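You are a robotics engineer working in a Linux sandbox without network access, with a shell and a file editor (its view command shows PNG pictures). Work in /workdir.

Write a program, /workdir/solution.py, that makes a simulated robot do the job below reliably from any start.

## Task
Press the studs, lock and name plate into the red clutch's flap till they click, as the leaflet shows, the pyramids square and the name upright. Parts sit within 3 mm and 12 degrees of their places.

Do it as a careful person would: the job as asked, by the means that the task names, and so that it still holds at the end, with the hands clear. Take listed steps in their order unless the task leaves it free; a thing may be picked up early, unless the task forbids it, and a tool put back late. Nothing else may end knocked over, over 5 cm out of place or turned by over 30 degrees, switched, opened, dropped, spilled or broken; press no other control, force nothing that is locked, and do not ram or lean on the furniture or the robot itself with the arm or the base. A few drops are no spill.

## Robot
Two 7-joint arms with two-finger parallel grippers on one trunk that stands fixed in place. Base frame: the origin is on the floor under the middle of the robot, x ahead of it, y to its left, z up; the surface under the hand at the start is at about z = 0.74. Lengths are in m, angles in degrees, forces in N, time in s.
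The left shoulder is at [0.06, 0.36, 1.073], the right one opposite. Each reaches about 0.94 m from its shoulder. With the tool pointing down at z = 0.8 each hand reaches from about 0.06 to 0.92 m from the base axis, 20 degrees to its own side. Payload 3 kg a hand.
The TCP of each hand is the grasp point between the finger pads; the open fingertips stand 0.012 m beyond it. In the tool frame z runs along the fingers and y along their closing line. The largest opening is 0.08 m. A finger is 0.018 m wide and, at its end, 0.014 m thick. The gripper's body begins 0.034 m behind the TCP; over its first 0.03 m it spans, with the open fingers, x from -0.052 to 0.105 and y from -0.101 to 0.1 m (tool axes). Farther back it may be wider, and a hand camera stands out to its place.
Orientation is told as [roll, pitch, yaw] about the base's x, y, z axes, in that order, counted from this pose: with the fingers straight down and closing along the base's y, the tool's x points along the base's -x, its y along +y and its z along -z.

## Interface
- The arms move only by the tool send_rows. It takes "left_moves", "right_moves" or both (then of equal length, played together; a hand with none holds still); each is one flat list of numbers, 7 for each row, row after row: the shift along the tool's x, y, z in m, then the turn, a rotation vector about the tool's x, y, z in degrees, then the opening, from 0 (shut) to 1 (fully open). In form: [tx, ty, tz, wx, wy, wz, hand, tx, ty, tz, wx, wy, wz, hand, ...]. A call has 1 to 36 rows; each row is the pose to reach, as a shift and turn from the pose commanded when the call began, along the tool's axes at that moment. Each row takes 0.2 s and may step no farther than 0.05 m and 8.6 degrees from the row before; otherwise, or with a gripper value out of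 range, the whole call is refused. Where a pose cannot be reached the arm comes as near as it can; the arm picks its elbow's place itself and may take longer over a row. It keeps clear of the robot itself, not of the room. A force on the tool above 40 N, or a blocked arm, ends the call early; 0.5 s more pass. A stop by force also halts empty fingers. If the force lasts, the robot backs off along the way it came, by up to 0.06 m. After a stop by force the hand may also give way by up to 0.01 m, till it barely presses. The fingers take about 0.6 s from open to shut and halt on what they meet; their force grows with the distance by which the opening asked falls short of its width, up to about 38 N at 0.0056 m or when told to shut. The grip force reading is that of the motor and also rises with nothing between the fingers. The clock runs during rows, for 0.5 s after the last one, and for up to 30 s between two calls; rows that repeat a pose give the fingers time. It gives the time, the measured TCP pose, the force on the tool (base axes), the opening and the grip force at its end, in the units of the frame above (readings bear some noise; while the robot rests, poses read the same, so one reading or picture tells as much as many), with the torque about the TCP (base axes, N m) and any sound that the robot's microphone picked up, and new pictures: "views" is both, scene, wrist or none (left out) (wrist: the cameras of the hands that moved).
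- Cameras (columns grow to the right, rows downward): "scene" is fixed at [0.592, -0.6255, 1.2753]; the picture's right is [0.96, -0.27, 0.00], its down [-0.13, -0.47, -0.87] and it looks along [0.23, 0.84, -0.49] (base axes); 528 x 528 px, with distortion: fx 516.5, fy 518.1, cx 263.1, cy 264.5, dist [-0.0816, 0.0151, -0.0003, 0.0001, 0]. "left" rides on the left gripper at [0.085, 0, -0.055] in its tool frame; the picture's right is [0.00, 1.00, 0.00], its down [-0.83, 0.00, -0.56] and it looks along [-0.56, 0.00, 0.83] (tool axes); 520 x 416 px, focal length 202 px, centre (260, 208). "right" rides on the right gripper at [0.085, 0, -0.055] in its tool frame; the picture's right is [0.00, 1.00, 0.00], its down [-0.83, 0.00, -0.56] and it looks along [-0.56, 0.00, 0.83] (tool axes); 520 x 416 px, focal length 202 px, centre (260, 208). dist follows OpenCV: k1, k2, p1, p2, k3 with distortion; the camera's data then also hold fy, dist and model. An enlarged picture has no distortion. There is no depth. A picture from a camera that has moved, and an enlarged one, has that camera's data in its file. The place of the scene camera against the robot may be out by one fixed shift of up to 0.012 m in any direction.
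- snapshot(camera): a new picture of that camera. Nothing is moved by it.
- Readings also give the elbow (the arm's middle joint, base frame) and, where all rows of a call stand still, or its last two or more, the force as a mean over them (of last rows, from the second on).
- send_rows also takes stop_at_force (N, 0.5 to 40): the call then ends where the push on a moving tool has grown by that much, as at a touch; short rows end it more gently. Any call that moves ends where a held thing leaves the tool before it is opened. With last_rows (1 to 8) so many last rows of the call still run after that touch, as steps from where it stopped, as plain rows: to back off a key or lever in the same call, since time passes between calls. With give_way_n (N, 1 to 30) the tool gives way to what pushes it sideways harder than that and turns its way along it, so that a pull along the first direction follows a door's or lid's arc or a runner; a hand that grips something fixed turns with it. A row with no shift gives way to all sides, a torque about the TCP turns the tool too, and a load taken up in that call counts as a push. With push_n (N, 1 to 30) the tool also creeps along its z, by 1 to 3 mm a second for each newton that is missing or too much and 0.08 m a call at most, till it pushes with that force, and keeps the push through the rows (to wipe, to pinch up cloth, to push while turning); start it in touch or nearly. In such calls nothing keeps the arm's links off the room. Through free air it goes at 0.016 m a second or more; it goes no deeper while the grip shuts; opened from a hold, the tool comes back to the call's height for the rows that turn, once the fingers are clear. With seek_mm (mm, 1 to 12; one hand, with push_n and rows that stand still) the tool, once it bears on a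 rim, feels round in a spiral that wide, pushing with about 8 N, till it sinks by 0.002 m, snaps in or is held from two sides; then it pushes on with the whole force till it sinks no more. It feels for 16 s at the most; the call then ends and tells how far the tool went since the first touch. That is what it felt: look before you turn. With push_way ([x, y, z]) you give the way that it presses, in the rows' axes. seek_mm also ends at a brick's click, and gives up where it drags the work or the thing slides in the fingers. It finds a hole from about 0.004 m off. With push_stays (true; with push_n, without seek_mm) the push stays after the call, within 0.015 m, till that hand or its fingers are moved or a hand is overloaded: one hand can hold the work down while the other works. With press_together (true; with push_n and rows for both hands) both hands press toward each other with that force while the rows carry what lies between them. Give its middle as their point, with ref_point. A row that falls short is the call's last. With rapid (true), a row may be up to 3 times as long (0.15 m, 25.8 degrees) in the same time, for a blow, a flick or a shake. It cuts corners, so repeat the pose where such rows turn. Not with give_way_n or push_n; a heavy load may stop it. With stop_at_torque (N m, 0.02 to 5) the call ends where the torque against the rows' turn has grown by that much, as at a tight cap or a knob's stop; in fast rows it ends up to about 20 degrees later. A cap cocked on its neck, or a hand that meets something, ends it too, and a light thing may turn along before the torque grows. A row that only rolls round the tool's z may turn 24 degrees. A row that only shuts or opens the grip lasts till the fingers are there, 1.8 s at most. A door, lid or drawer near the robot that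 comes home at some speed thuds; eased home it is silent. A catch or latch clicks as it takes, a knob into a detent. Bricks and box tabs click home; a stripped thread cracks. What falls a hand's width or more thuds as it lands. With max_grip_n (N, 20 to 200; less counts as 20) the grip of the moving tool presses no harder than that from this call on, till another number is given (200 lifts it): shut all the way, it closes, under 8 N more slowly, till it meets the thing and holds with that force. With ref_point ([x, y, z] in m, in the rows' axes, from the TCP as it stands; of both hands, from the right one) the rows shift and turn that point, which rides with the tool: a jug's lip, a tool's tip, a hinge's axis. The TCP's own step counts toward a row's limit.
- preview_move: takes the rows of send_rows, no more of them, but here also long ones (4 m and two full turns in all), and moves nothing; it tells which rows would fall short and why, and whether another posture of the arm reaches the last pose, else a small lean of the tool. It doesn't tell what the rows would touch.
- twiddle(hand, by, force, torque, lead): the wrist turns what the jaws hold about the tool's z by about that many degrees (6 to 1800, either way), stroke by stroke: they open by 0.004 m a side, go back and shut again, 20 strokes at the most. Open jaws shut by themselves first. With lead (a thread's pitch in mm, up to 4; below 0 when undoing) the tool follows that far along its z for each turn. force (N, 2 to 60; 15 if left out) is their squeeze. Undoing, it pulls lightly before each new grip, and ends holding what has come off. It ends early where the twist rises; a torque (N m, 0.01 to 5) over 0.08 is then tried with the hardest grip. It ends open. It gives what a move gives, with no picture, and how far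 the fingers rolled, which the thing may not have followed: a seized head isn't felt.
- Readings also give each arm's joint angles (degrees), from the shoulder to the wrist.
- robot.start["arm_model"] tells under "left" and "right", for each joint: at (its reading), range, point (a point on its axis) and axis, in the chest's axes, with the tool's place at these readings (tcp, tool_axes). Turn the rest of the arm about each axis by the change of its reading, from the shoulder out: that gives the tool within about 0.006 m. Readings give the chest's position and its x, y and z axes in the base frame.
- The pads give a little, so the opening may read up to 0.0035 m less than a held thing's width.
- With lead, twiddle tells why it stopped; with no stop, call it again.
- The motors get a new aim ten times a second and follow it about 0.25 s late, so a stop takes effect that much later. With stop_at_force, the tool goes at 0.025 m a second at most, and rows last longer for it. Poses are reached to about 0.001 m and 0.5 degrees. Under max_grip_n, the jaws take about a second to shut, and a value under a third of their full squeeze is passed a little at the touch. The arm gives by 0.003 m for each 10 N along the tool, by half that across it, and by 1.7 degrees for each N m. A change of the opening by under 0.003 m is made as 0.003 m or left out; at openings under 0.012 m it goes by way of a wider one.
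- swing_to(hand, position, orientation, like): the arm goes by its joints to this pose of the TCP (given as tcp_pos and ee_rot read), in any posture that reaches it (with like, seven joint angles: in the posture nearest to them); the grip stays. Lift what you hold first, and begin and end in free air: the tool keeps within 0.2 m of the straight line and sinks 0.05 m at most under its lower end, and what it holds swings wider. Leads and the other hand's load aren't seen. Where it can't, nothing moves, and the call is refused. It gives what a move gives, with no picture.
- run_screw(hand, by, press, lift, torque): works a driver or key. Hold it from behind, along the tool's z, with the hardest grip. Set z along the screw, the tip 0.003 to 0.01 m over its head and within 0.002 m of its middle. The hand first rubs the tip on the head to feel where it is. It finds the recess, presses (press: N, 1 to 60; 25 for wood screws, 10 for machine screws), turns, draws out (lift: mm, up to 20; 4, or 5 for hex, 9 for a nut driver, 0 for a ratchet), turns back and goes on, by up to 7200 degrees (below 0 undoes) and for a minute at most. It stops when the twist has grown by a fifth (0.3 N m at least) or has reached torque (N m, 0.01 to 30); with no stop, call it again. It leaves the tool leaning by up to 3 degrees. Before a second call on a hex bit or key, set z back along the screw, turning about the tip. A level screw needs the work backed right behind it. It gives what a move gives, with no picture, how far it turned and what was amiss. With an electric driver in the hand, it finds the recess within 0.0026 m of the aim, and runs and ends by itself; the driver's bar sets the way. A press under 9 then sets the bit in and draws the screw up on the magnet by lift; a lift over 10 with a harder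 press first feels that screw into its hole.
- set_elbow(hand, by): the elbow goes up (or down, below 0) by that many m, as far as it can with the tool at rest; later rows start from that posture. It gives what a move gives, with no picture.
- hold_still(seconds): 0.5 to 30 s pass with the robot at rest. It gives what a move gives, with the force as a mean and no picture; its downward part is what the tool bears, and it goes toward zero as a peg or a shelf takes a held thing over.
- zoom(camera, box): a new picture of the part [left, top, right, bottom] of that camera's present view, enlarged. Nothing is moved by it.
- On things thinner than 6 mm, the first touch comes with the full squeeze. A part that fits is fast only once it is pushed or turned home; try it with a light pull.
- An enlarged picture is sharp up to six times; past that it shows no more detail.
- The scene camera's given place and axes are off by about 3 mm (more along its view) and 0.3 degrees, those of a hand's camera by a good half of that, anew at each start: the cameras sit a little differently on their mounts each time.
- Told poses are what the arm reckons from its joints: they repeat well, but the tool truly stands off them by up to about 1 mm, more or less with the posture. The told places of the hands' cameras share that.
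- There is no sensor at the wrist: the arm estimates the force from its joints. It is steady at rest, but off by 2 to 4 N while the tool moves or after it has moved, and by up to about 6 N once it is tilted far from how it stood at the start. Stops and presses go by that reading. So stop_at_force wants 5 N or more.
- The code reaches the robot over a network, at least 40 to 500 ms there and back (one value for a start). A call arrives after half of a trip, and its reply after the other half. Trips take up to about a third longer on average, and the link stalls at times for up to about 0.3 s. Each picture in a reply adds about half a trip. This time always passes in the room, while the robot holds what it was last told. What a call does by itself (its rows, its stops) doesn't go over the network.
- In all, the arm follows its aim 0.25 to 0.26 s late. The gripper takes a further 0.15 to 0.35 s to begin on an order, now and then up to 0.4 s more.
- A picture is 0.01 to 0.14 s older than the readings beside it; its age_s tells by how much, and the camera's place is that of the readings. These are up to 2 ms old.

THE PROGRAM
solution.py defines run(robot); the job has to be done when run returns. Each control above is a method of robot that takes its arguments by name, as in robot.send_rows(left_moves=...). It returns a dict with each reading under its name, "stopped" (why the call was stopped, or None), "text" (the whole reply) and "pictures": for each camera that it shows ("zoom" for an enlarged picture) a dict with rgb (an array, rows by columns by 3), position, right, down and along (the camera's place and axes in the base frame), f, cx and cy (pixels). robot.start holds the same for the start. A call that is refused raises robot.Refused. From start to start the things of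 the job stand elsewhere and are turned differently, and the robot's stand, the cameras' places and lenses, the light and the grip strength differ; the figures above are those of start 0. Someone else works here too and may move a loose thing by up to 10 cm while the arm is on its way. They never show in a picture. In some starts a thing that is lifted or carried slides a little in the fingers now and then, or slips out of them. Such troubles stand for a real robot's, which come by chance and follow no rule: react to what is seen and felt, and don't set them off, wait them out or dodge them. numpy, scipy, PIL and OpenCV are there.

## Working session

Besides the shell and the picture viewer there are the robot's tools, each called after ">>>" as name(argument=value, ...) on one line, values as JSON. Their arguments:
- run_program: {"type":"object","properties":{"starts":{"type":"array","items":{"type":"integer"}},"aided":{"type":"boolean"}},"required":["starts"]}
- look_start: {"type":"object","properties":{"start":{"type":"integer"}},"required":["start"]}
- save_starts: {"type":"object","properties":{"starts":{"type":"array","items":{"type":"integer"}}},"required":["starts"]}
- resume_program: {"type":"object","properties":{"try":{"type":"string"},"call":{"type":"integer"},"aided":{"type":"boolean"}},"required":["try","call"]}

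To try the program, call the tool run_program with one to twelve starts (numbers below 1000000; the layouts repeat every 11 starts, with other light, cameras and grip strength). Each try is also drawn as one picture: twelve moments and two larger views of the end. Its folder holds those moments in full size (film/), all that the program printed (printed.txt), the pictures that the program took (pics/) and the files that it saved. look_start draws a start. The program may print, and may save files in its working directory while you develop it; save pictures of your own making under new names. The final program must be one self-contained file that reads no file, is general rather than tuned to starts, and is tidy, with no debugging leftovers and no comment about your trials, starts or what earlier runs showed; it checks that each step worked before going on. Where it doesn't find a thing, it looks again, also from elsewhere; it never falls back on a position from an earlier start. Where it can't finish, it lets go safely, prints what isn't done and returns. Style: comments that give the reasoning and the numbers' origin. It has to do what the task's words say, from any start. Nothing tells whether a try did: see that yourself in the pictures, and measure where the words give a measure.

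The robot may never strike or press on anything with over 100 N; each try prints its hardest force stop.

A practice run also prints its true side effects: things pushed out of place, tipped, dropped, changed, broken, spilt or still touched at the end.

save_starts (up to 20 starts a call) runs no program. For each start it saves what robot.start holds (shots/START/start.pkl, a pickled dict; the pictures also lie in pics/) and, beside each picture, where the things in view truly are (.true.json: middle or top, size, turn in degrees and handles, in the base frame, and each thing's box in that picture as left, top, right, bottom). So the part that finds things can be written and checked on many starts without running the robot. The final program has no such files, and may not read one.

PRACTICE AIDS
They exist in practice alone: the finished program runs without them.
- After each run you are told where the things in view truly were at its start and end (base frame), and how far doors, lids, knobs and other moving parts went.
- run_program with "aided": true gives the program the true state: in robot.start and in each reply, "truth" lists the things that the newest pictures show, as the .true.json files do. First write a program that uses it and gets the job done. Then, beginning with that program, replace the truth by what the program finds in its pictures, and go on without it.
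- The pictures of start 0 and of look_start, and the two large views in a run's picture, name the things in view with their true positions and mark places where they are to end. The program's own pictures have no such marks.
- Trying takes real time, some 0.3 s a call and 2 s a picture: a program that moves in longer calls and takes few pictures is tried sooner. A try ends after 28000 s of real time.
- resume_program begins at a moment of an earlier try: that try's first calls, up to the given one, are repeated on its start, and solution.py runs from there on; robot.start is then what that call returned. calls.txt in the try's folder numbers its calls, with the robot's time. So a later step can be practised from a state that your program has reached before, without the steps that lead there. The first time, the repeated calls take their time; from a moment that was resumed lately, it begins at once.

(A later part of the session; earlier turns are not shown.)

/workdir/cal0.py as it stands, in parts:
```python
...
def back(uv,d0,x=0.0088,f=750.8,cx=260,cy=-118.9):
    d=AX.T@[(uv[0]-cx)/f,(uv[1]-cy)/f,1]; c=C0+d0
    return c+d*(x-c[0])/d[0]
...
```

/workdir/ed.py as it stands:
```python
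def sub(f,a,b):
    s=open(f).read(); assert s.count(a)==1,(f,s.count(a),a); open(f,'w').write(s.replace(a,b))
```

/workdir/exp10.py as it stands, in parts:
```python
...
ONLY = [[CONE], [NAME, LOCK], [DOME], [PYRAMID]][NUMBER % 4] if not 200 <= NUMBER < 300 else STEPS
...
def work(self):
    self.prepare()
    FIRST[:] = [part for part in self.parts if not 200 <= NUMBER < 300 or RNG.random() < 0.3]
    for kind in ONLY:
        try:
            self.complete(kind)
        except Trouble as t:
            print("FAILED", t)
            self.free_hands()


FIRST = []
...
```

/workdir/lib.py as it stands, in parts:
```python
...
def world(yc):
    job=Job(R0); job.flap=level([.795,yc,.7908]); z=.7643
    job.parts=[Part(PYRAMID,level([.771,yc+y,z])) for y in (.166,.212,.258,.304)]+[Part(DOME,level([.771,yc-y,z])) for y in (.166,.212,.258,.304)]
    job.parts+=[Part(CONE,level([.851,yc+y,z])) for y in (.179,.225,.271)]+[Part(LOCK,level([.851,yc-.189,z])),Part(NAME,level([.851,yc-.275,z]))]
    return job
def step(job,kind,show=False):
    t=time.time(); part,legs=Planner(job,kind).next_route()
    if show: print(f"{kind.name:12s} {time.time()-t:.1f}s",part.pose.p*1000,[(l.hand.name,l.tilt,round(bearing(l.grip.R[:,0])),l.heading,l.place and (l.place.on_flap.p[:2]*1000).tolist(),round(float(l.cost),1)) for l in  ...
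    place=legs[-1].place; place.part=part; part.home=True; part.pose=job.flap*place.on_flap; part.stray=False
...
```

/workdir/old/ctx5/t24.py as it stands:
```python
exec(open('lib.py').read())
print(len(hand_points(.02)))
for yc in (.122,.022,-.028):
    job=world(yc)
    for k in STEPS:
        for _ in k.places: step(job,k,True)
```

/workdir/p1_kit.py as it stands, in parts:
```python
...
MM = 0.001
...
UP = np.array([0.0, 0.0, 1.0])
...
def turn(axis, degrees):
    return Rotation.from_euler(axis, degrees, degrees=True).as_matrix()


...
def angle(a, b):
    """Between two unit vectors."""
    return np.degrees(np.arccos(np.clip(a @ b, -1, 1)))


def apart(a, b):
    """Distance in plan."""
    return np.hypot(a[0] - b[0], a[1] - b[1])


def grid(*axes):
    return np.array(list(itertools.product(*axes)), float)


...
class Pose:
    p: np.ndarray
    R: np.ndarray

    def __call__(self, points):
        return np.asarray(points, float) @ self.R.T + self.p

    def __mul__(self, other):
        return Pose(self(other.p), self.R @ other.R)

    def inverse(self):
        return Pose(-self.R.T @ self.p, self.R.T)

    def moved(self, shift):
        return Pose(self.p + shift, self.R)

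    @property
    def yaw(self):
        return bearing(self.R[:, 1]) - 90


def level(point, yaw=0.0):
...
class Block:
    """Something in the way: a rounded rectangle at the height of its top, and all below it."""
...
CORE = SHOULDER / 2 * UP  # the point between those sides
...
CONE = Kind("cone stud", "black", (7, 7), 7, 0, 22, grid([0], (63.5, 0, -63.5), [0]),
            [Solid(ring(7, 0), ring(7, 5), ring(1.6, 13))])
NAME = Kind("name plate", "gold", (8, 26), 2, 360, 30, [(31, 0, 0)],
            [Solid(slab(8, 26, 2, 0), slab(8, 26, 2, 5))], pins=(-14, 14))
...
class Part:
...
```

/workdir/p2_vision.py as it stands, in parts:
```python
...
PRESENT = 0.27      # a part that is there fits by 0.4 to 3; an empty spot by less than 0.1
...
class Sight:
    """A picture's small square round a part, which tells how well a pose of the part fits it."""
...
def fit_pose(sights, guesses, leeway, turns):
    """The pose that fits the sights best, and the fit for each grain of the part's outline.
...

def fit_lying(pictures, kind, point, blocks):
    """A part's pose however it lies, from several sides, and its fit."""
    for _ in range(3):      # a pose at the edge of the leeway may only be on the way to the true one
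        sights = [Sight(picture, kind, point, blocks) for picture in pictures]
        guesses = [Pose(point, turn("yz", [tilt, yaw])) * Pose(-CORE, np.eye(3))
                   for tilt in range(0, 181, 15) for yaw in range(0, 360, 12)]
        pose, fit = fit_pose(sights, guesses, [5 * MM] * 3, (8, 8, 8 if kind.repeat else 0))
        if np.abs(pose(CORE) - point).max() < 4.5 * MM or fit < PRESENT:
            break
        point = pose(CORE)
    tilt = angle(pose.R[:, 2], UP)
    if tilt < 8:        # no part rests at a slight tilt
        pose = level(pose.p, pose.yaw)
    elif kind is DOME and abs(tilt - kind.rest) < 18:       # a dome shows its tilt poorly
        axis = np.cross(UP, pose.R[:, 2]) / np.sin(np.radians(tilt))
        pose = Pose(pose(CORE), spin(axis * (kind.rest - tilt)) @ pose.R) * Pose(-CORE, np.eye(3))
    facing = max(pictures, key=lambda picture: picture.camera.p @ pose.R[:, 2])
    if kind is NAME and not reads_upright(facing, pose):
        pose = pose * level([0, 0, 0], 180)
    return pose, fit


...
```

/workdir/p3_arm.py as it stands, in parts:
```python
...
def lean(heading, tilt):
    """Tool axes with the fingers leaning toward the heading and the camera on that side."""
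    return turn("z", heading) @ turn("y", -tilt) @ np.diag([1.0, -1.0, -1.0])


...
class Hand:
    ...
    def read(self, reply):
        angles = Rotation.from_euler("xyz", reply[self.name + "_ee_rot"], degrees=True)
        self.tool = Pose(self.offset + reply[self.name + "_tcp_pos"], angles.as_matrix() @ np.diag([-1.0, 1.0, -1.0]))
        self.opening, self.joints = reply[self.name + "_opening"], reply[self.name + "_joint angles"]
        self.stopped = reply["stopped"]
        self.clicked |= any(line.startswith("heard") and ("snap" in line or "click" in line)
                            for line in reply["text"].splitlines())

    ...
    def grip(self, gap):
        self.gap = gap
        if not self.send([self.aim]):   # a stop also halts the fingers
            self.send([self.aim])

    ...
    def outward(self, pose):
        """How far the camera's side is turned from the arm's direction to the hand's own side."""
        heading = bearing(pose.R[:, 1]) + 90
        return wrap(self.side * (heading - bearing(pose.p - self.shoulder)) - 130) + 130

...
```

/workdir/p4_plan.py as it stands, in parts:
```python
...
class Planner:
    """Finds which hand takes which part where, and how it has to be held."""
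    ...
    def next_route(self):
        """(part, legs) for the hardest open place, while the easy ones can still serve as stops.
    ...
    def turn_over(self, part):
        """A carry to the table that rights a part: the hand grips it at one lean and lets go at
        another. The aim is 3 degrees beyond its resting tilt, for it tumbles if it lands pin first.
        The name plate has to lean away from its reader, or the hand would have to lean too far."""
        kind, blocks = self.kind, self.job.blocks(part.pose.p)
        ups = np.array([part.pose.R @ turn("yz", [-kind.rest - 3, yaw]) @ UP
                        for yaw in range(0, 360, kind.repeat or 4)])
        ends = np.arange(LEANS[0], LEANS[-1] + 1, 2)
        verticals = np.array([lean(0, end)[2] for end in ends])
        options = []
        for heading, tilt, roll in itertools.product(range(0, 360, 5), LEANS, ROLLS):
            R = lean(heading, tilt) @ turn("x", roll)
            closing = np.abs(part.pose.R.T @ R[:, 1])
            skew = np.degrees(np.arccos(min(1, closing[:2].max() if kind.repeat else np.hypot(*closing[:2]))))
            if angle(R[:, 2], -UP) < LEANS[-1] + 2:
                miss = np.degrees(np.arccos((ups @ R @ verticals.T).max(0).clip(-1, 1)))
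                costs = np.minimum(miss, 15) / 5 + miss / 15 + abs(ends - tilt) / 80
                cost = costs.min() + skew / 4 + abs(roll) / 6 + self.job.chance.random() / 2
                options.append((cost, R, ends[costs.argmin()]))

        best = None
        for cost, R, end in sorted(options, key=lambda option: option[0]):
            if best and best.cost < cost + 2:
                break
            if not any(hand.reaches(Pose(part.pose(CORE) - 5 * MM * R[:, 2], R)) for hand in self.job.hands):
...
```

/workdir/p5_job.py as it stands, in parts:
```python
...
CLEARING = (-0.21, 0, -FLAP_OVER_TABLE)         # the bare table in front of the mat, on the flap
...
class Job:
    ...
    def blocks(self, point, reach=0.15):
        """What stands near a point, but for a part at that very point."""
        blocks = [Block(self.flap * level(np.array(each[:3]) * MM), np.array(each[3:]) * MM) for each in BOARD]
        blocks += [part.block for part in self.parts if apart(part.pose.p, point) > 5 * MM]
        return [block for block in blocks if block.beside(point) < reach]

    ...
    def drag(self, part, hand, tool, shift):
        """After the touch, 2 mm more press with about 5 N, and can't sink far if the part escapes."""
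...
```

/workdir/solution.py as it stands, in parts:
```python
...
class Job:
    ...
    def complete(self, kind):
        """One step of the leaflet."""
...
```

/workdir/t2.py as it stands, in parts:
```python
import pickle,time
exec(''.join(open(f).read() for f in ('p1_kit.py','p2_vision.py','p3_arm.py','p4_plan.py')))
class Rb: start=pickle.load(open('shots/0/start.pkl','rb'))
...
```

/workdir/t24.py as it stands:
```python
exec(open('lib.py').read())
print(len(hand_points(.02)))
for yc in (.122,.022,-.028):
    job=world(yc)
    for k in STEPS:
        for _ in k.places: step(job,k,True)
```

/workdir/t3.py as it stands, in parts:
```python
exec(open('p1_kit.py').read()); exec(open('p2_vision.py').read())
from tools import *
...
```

View /workdir/v/m.png

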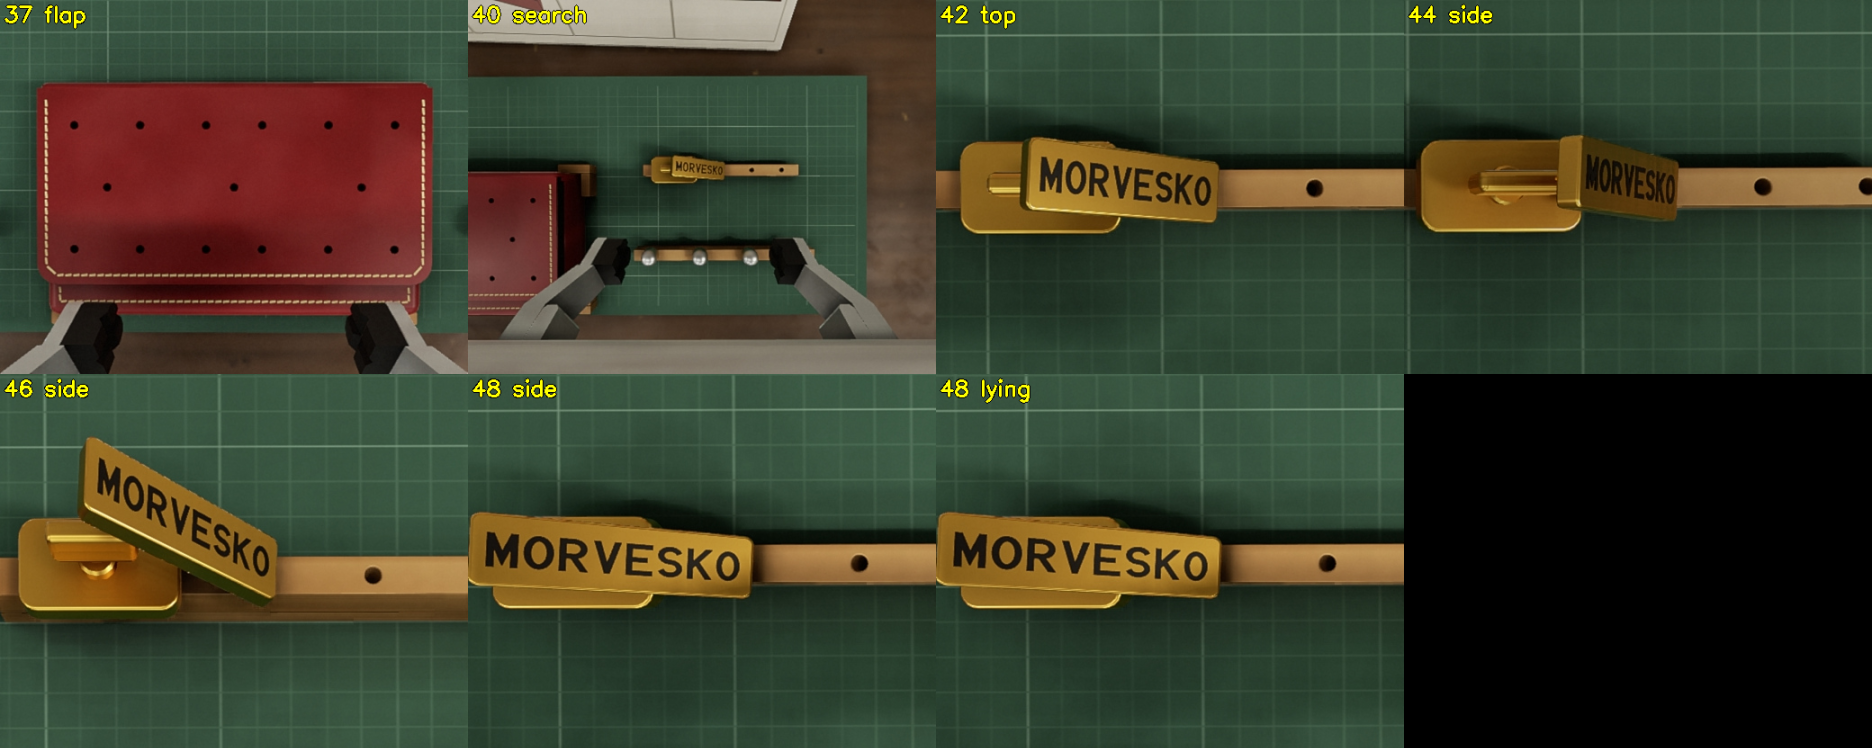

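View /workdir/runs/037_start53/film.png

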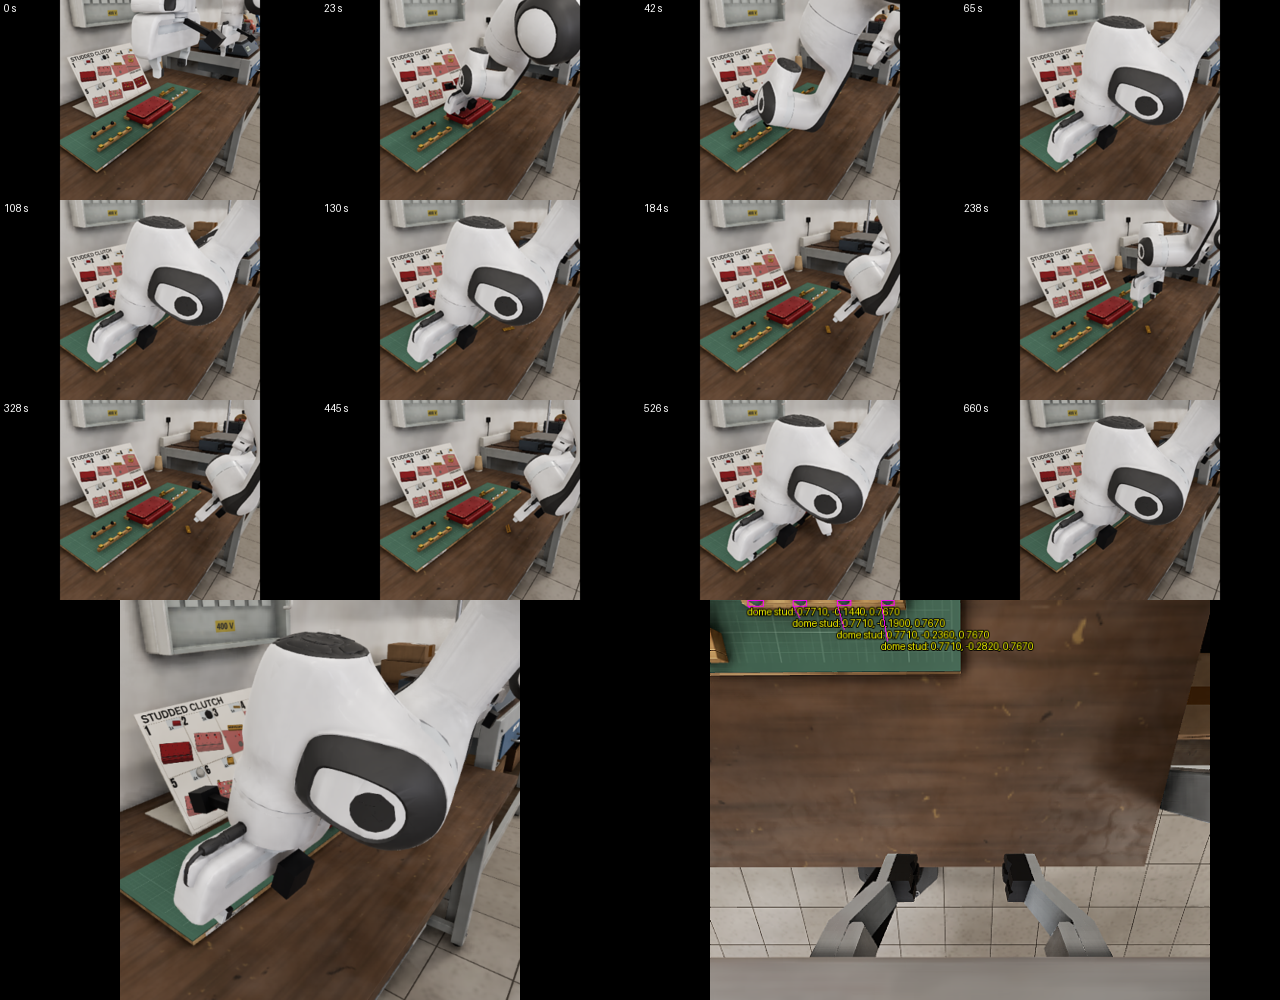

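```bash
cd /workdir && python3 - <<'E'
from ed import sub
s=open('p2_vision.py').read()
a=s.index("def fit_lying"); b=s.index("    tilt = angle(pose.R[:, 2], UP)\n    if tilt < 8")
s=s[:a]+'''def fit_lying(pictures, kind, start, blocks):
    """A part's pose however it lies, from several sides, and its fit."""
    def search(leans):
        point = start
        for _ in range(3):      # a pose at the edge of the leeway may only be on the way to the true one
            guesses = [Pose(point, turn("yxz", [*both, yaw])) * Pose(-CORE, np.eye(3))
                       for both in leans for yaw in range(0, 360, 12)]
            pose, fit = fit_pose([Sight(picture, kind, point, blocks) for picture in pictures], guesses,
                                 [5 * MM] * 3, (8, 8, 8 if kind.repeat else 0))
            if np.abs(pose(CORE) - point).max() < 4.5 * MM or fit < PRESENT:
                break
            point = pose(CORE)
        return pose, fit

    pose, fit = search(grid(range(0, 181, 15), [0]))
    if len(kind.pins) > 1 and PRESENT < fit < 1.8:      # a poor fit for a plate: one end may lie on something
        pose, fit = max((pose, fit), search(grid(range(0, 181, 30), (-36, -18, 18, 36))), key=lambda pair: pair[1])
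'''+s[b:]
open('p2_vision.py','w').write(s)
sub('p1_kit.py','''    @property
    def block(self):
        return Block(self.pose.moved((self.kind.height + MM) * UP), self.kind.half, self.kind.corner)
''','''    @property
    def blocks(self):
        bounds = [solid.points.max(0) for solid in self.kind.solids[len(self.kind.pins):]]
        return [Block(self.pose.moved((z + MM) * UP), (x, y), min(x, self.kind.corner)) for x, y, z in bounds]
''')
sub('p5_job.py','''        blocks += [part.block for part in self.parts if apart(part.pose.p, point) > 5 * MM]
''','''        blocks += [block for part in self.parts if apart(part.pose.p, point) > 5 * MM for block in part.blocks]
''')
sub('p4_plan.py','''        verticals = np.array([lean(0, end)[2] for end in ends])
''','''        verticals = np.array([lean(0, end)[2] for end in ends])
        # Elsewhere a safe grip counts most. In the clearing, half a turn is no use: the part falls back.
        worth = 1 / 5 if apart(part.pose.p, self.job.flap(CLEARING)) < 0.05 else 1 / 15
''')
sub('p4_plan.py','miss / 15 + abs','miss * worth + abs')
E
grep -n "\.block\b" p*.py t1[017].py lib.py; time OMP_NUM_THREADS=1 python3 t20.py 037_start49:48
```

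```text
037_start49:48 [ 851.2 -200.6  768. ] [(15, 18, 2.01), (15, 8, 2.01), (45, 32, 1.92), (165, 161, 1.6), (165, 168, 1.6), (75, 62, 1.74), (135, 135, 1.53)] core [ 851.6 -185.4  766.3] true [ 851. -189.  778.]
real	0m44.463s
user	0m43.515s
sys	0m0.672s
```

View /workdir/v/m.png

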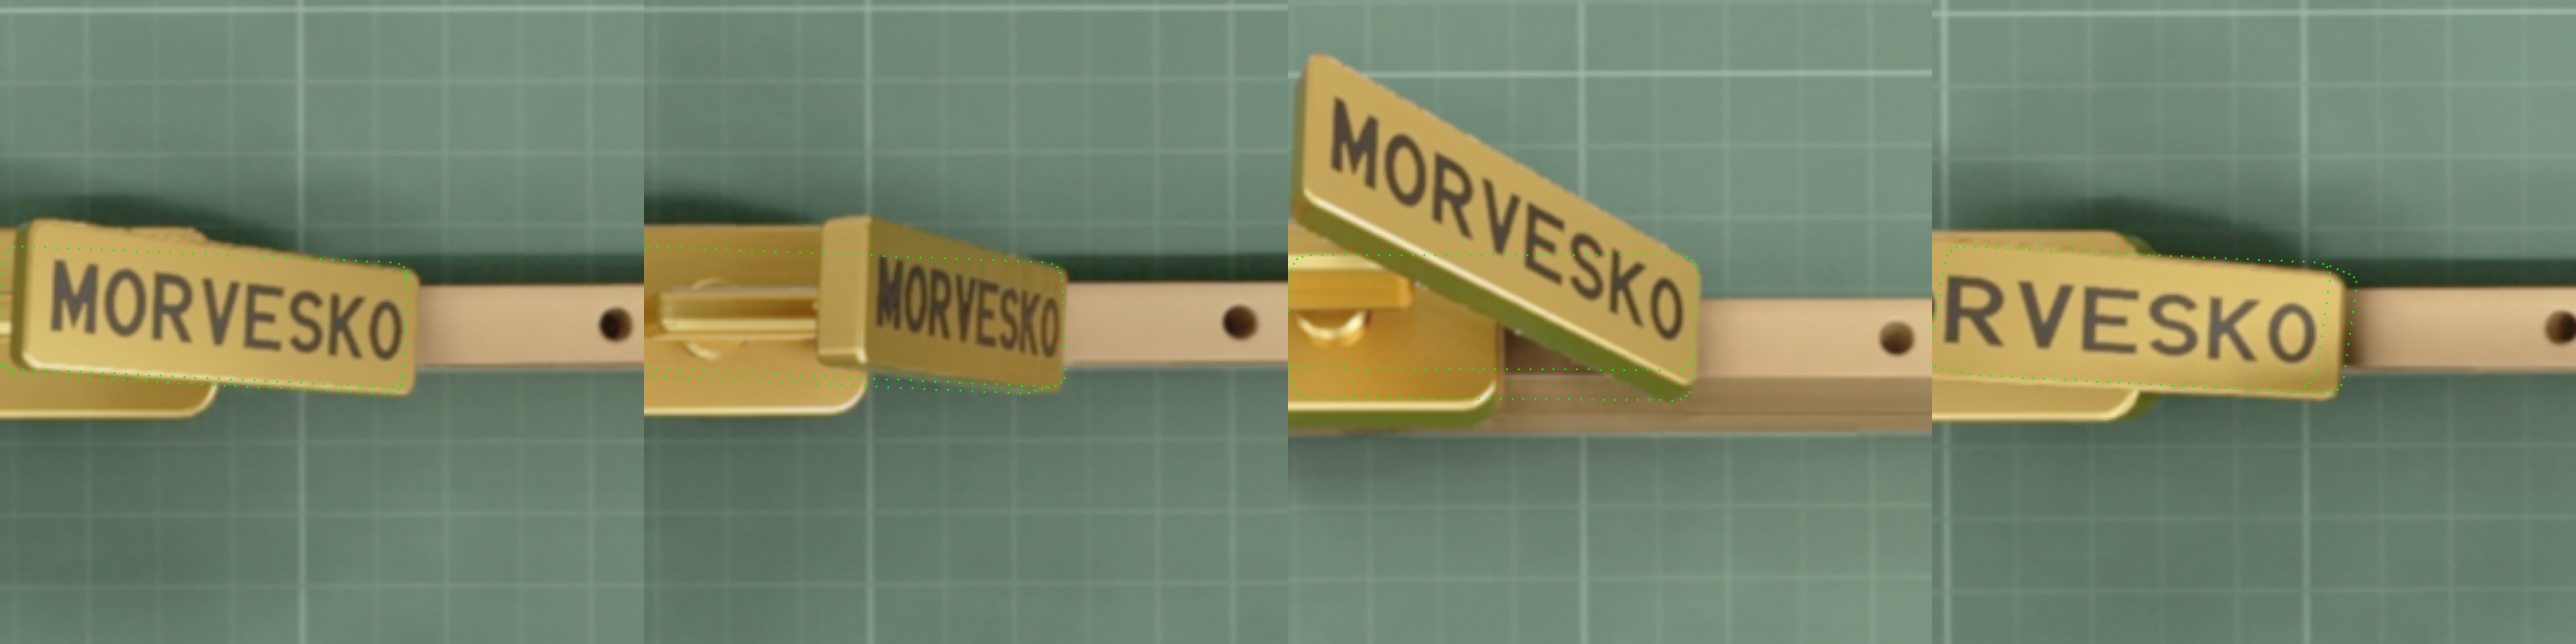

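```bash
cd /workdir && python3 - <<'E'
s=open('p2_vision.py').read()
a=s.index("def fit_lying"); b=s.index("    tilt = angle(pose.R[:, 2], UP)\n    if tilt < 8")
s=s[:a]+'''def fit_lying(pictures, kind, point, blocks):
    """A part's pose however it lies, from several sides, and its fit."""
    leans = grid(range(0, 181, 15), [0])
    if len(kind.pins) > 1 and len(blocks) > 1:      # a plate may lie on something with one end
        leans = np.vstack([leans, grid(range(0, 181, 30), (-36, -18, 18, 36))])
    for _ in range(4):      # a pose at the edge of the leeway may only be on the way to the true one
        sights = [Sight(picture, kind, point, blocks) for picture in pictures]
        guesses = [Pose(point, turn("yxz", [*both, yaw])) * Pose(-CORE, np.eye(3))
                   for both in leans for yaw in range(0, 360, 12)]
        pose, fit = fit_pose(sights, guesses, [5 * MM] * 3, (8, 8, 8 if kind.repeat else 0))
        if np.abs(pose(CORE) - point).max() < 4.5 * MM or fit < PRESENT:
            break
        point = pose(CORE)
'''+s[b:]
open('p2_vision.py','w').write(s)
E
sed -i 's/res=list(map(refined,seeds)); DBG\[:\]=\[\(.*\)for s,(p,f) in zip(seeds,res)\]; return max(res,key=lambda pair:pair\[1\])"))/res=list(map(refined,seeds)); DBG[:]=[\1for s,(p,f) in zip(seeds,res)]; print([(*d[:3],(d[3](CORE)*1000).round().tolist()) for d in DBG]); return max(res,key=lambda pair:pair[1])"))/' t20.py; time OMP_NUM_THREADS=1 python3 t20.py 037_start49:48
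```

```text
[(46, 40, 1.95, [851.0, -194.0, 774.0]), (36, 35, 1.81, [852.0, -194.0, 773.0]), (46, 37, 1.69, [851.0, -194.0, 771.0]), (30, 23, 1.6, [852.0, -194.0, 763.0]), (15, 16, 1.57, [852.0, -194.0, 763.0]), (66, 60, 1.71, [851.0, -194.0, 774.0]), (134, 139, 1.52, [851.0, -194.0, 774.0])]
[(36, 33, 2.27, [851.0, -189.0, 781.0]), (46, 36, 2.25, [851.0, -189.0, 779.0]), (15, 24, 2.1, [852.0, -188.0, 772.0]), (15, 18, 2.06, [852.0, -188.0, 773.0]), (35, 30, 2.04, [851.0, -188.0, 777.0]), (45, 35, 1.98, [852.0, -188.0, 772.0]), (66, 52, 2.03, [851.0, -188.0, 779.0])]
[(36, 35, 2.39, [851.0, -190.0, 781.0]), (46, 37, 2.38, [851.0, -188.0, 780.0]), (15, 27, 2.16, [849.0, -183.0, 776.0]), (15, 17, 2.2, [852.0, -184.0, 776.0]), (45, 36, 2.15, [852.0, -183.0, 777.0]), (35, 25, 2.11, [851.0, -185.0, 777.0]), (66, 50, 2.09, [851.0, -188.0, 779.0])]
037_start49:48 [ 851.2 -200.6  768. ] [(36, 35, 2.39), (46, 37, 2.38), (15, 27, 2.16), (15, 17, 2.2), (45, 36, 2.15), (35, 25, 2.11), (66, 50, 2.09)] core [ 850.8 -189.5  781.2] true [ 851. -189.  778.]
real	1m54.693s
user	1m53.011s
sys	0m0.563s
```

```bash
cd /workdir && cat > t25.py <<'E'
exec(open('lib.py').read())
def show(job,kind,pose,tag):
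    p=Part(kind,pose,stray=True); job.parts.append(p); t=time.time()
    _,legs=Planner(job,kind).next_route(); l=legs[0]
    w=Planner(job,kind).drag(p)
    out=f"{tag}: "
    if l:
        tool=pose*l.grip
        out+=f"{l.hand.name} place={bool(l.place)} out {l.hand.outward(tool):.0f} lean {np.degrees(np.arcsin(tool.R[2,0])):.0f}>{l.tilt} roll {np.degrees(np.arcsin(tool.R[2,1])):.0f} width {l.width*1000:.0f} core {l.grip.inverse()(CORE)*1000} cost {l.cost:.1f}"
    print(out, 'drag',w and (w[0].name, w[2]*1000), f"{time.time()-t:.1f}s"); job.parts.remove(p)
for yc in (.122,.022,-.028):
    job=world(yc)
    for _ in range(3): step(job,CONE)
    job.parts=[p for p in job.parts if p.kind is not NAME]
    for d,pitch,z in ((-.2115,34,.7805),(-.205,25,.783),(-.189,0,.784),(-.172,-30,.781),(-.222,15,.772)):
        for tilt in (0,180):
            show(job,NAME,Pose(np.array([.851,yc+d,z]),turn('yxz',[tilt,pitch,-3]))*Pose(-CORE,np.eye(3)),f"{yc} {d} {pitch} {tilt}")
E
OMP_NUM_THREADS=1 python3 t25.py & OMP_NUM_THREADS=1 python3 t24.py > a2.txt; wait; diff <(sed -E 's/ [0-9.]+s / /' a.txt) <(sed -E 's/ [0-9.]+s / /' a2.txt)
```

```text
0.122 -0.2115 34 0: right place=False out 124 lean -32>2 roll 0 width 25 core [-3.  -0.   7.5] cost 11.6 drag ('right', array([-25.,   0.,   0.])) 0.3s
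0.122 -0.2115 34 180: right place=False out 124 lean -32>-32 roll -0 width 25 core [-3.  -0.   7.5] cost 17.1 drag ('right', array([-25.,   0.,   0.])) 0.2s
0.122 -0.205 25 0: right place=False out 200 lean -22>20 roll 20 width 52 core [ 6.9 -0.8  9.5] cost 9.6 drag ('right', array([-25.,   0.,   0.])) 0.4s
0.122 -0.205 25 180: right place=False out 124 lean -32>-32 roll -0 width 25 core [0.  0.  7.5] cost 17.4 drag ('right', array([-25.,   0.,   0.])) 0.2s
0.122 -0.189 0 0: right place=True out 23 lean 26>26 roll 0 width 52 core [-5.9  0.  12.4] cost 10.7 drag ('right', array([-25.,   0.,   0.])) 0.1s
0.122 -0.189 0 180: right place=False out 25 lean 20>50 roll 0 width 52 core [-6.   0.   7.5] cost 14.1 drag ('right', array([-25.,   0.,   0.])) 0.2s
0.122 -0.172 -30 0: right place=False out 118 lean -32>-32 roll -10 width 23 core [3.  0.  7.5] cost 13.2 drag ('right', array([-25.,   0.,   0.])) 0.4s
0.122 -0.172 -30 180: right place=False out 118 lean -32>50 roll -10 width 23 core [3.  0.  7.5] cost 16.6 drag ('right', array([-25.,   0.,   0.])) 0.2s
0.122 -0.222 15 0: right place=False out 123 lean -32>-16 roll 0 width 26 core [ 3.  -0.   7.5] cost 11.8 drag None 1.7s
0.122 -0.222 15 180: right place=False out 123 lean -32>50 roll 0 width 26 core [ 3.  -0.   7.5] cost 17.2 drag ('right', array([ -4.3, -24.6,   0. ])) 0.3s
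0.022 -0.2115 34 0: right place=False out 107 lean -32>-6 roll 0 width 17 core [-3.   0.   7.5] cost 9.1 drag ('right', array([-25.,   0.,   0.])) 0.2s
0.022 -0.2115 34 180: right place=False out 107 lean -32>-32 roll 0 width 17 core [-3.  -0.   7.5] cost 14.5 drag ('right', array([-25.,   0.,   0.])) 0.2s
0.022 -0.205 25 0: right place=False out 107 lean -22>-6 roll -0 width 18 core [0.2 0.  8. ] cost 9.2 drag ('right', array([-25.,   0.,   0.])) 0.3s
0.022 -0.205 25 180: right place=False out 107 lean -22>-32 roll -0 width 18 core [0.2 0.  8. ] cost 14.5 drag ('right', array([-25.,   0.,   0.])) 0.2s
0.022 -0.189 0 0: right place=True out 17 lean 23>23 roll 0 width 52 core [-5.8  0.  12.3] cost 7.4 drag ('right', array([-25.,   0.,   0.])) 0.0s
0.022 -0.189 0 180: right place=False out 19 lean 10>50 roll 0 width 52 core [-3.  -0.   7.5] cost 13.0 drag ('right', array([-25.,   0.,   0.])) 0.2s
0.022 -0.172 -30 0: right place=False out 110 lean -32>-32 roll 0 width 18 core [3.  0.  7.5] cost 9.4 drag ('right', array([-25.,   0.,   0.])) 0.2s
0.022 -0.172 -30 180: right place=False out 110 lean -32>50 roll -0 width 18 core [3.  0.  7.5] cost 12.3 drag ('right', array([-25.,   0.,   0.])) 0.2s
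0.022 -0.222 15 0: right place=False out 106 lean -32>-26 roll 0 width 18 core [ 3.  -0.   7.5] cost 9.0 drag None 2.0s
0.022 -0.222 15 180: right place=False out 106 lean -32>50 roll 0 width 18 core [3.  0.  7.5] cost 14.4 drag ('right', array([ -4.3, -24.6,   0. ])) 0.2s
-0.028 -0.2115 34 0: right place=False out 103 lean -32>-6 roll 0 width 17 core [-3.   0.   7.5] cost 9.1 drag ('right', array([-25.,   0.,   0.])) 0.2s
-0.028 -0.2115 34 180: right place=False out 103 lean -11>-32 roll 0 width 17 core [-3.  -0.   7.5] cost 13.9 drag ('right', array([-25.,   0.,   0.])) 0.2s
-0.028 -0.205 25 0: right place=False out 104 lean -22>-6 roll -0 width 18 core [0.2 0.  8. ] cost 9.2 drag ('right', array([-25.,   0.,   0.])) 0.3s
-0.028 -0.205 25 180: right place=False out 104 lean -22>-32 roll -0 width 18 core [0.2 0.  8. ] cost 14.5 drag ('right', array([-25.,   0.,   0.])) 0.2s
-0.028 -0.189 0 0: right place=True out 13 lean 20>20 roll 0 width 52 core [-5.8  0.  12.1] cost 6.3 drag ('right', array([-25.,   0.,   0.])) 0.0s
-0.028 -0.189 0 180: right place=False out 15 lean 10>50 roll 0 width 52 core [-3.   0.   7.5] cost 13.0 drag ('right', array([-25.,   0.,   0.])) 0.2s
-0.028 -0.172 -30 0: right place=False out 107 lean -22>-32 roll 0 width 18 core [6.  0.  7.5] cost 9.3 drag ('right', array([-25.,   0.,   0.])) 0.2s
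-0.028 -0.172 -30 180: right place=False out 106 lean -32>50 roll -0 width 18 core [3.  0.  7.5] cost 12.2 drag ('right', array([-25.,   0.,   0.])) 0.2s
-0.028 -0.222 15 0: right place=False out 103 lean -11>-4 roll 0 width 18 core [-3.  -0.   7.5] cost 9.0 drag None 2.0s
-0.028 -0.222 15 180: right place=False out 103 lean -32>50 roll 0 width 18 core [3.  0.  7.5] cost 14.4 drag ('right', array([ -4.3, -24.6,   0. ])) 0.2s
7,14c7,14
< dome stud    [771.  -90.  764.3] [('left', 20, -30, 40, [-31.0, 47.0], 7.8)]
< dome stud    [771.  -44.  764.3] [('left', 20, -35, 35, [31.0, 47.0], 7.5)]
< dome stud    [ 771.  -182.   764.3] [('right', 20, 15, 65, [-31.0, -47.0], 6.7), ('left', 20, -40, -35, [31.0, -47.0], 6.3)]
< dome stud    [ 771.  -136.   764.3] [('right', 20, 15, 65, [-31.0, -47.0], 6.7)]
< pyramid stud [771.  380.  764.3] [('left', 20, 0, 0, [-31.0, -80.0], 8.4)]
< pyramid stud [771.  334.  764.3] [('left', 20, 0, 0, [31.0, -80.0], 8.3)]
< pyramid stud [771.  426.  764.3] [('left', 20, 0, 0, [-31.0, 80.0], 8.1)]
< pyramid stud [771.  288.  764.3] [('left', 20, 0, 0, [31.0, 80.0], 8.1)]
---
> dome stud    [771.  -90.  764.3] [('left', 20, -30, 35, [31.0, 47.0], 7.5)]
> dome stud    [771.  -44.  764.3] [('left', 20, -35, 30, [-31.0, 47.0], 7.2)]
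> dome stud    [ 771.  -182.   764.3] [('right', 20, 15, 55, [-31.0, -47.0], 6.4), ('left', 20, -30, -35, [31.0, -47.0], 6.2)]
> dome stud    [ 771.  -136.   764.3] [('right', 20, 15, 55, [-31.0, -47.0], 6.4)]
> pyramid stud [771.  380.  764.3] [('left', 20, 0, 0, [-31.0, -80.0], 8.2)]
> pyramid stud [771.  334.  764.3] [('left', 20, 0, 0, [31.0, -80.0], 8.2)]
> pyramid stud [771.  426.  764.3] [('left', 20, 0, 0, [-31.0, 80.0], 8.0)]
> pyramid stud [771.  288.  764.3] [('left', 20, 0, 0, [31.0, 80.0], 8.0)]
20c20
< dome stud    [ 771.  -236.   764.3] [('right', 20, 10, 60, [-31.0, -47.0], 7.2), ('left', 23, -40, -55, [31.0, 47.0], 7.9)]
---
> dome stud    [ 771.  -236.   764.3] [('right', 20, 10, 55, [-31.0, -47.0], 6.6), ('left', 23, -30, -55, [31.0, 47.0], 7.7)]
22,27c22,27
< dome stud    [ 771.  -190.   764.3] [('right', 20, 15, 60, [-31.0, -47.0], 7.2)]
< dome stud    [ 771.  -144.   764.3] [('right', 20, 15, 40, [-31.0, 47.0], 6.0)]
< pyramid stud [771.  326.  764.3] [('left', 20, 0, 0, [-31.0, -80.0], 8.6), ('right', 20, 0, 0, [31.0, -80.0], 10.6)]
< pyramid stud [771.  280.  764.3] [('left', 20, 0, 0, [-31.0, -80.0], 8.6)]
< pyramid stud [771.  234.  764.3] [('left', 20, 0, 0, [-31.0, 80.0], 8.3)]
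< pyramid stud [771.  188.  764.3] [('left', 20, 0, 0, [31.0, 80.0], 8.3)]
---
> dome stud    [ 771.  -190.   764.3] [('right', 20, 15, 55, [-31.0, -47.0], 6.6)]
> dome stud    [ 771.  -144.   764.3] [('right', 20, 15, 30, [-31.0, 47.0], 6.0)]
> pyramid stud [771.  326.  764.3] [('left', 20, 0, 0, [-31.0, -80.0], 8.4), ('right', 20, 0, 0, [31.0, -80.0], 10.3)]
> pyramid stud [771.  280.  764.3] [('left', 20, 0, 0, [-31.0, -80.0], 8.5)]
> pyramid stud [771.  234.  764.3] [('left', 20, 0, 0, [-31.0, 80.0], 8.2)]
> pyramid stud [771.  188.  764.3] [('left', 20, 0, 0, [31.0, 80.0], 8.2)]
33,40c33,40
< dome stud    [ 771.  -240.   764.3] [('right', 20, 10, -40, [-31.0, -47.0], 8.3)]
< dome stud    [ 771.  -286.   764.3] [('right', 23, 5, 55, [31.0, -47.0], 7.7)]
< dome stud    [ 771.  -194.   764.3] [('right', 23, 15, 35, [31.0, 47.0], 7.2)]
< dome stud    [ 771.  -332.   764.3] [('right', 20, 0, 40, [-31.0, 47.0], 6.1)]
< pyramid stud [771.  276.  764.3] [('left', 20, 0, 0, [-31.0, 80.0], 8.4), ('right', 20, 0, 0, [31.0, -80.0], 10.8)]
< pyramid stud [771.  230.  764.3] [('left', 23, 0, 0, [-31.0, -80.0], 9.8)]
< pyramid stud [771.  184.  764.3] [('left', 20, 0, 0, [-31.0, 80.0], 8.5)]
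< pyramid stud [771.  138.  764.3] [('left', 20, 0, 0, [31.0, 80.0], 8.5)]
---
> dome stud    [ 771.  -240.   764.3] [('right', 23, 10, 55, [31.0, -47.0], 7.7)]
> dome stud    [ 771.  -286.   764.3] [('right', 23, 5, 35, [31.0, 47.0], 7.2)]
> dome stud    [ 771.  -194.   764.3] [('right', 20, 15, 55, [-31.0, -47.0], 6.7)]
> dome stud    [ 771.  -332.   764.3] [('right', 20, 0, 30, [-31.0, 47.0], 6.0)]
> pyramid stud [771.  276.  764.3] [('left', 20, 0, 0, [-31.0, 80.0], 8.2), ('right', 20, 0, 0, [31.0, -80.0], 10.5)]
> pyramid stud [771.  230.  764.3] [('left', 23, 0, 0, [-31.0, -80.0], 9.6)]
> pyramid stud [771.  184.  764.3] [('left', 20, 0, 0, [-31.0, 80.0], 8.3)]
> pyramid stud [771.  138.  764.3] [('left', 20, 0, 0, [31.0, 80.0], 8.3)]
```

```bash
cd /workdir && python3 - <<'E'
from ed import sub
sub('exp10.py','''    for kind in ONLY:
''','''    if ONLY[0] is NAME:
        FIRST[:] = [part for part in FIRST if part.kind is not CONE]
        self.complete(CONE)
    for kind in ONLY:
''')
E
cat p[1-9]_*.py devtail.py exp10.py > solution.py; python3 -m py_compile solution.py
```

```text
(no output)
```

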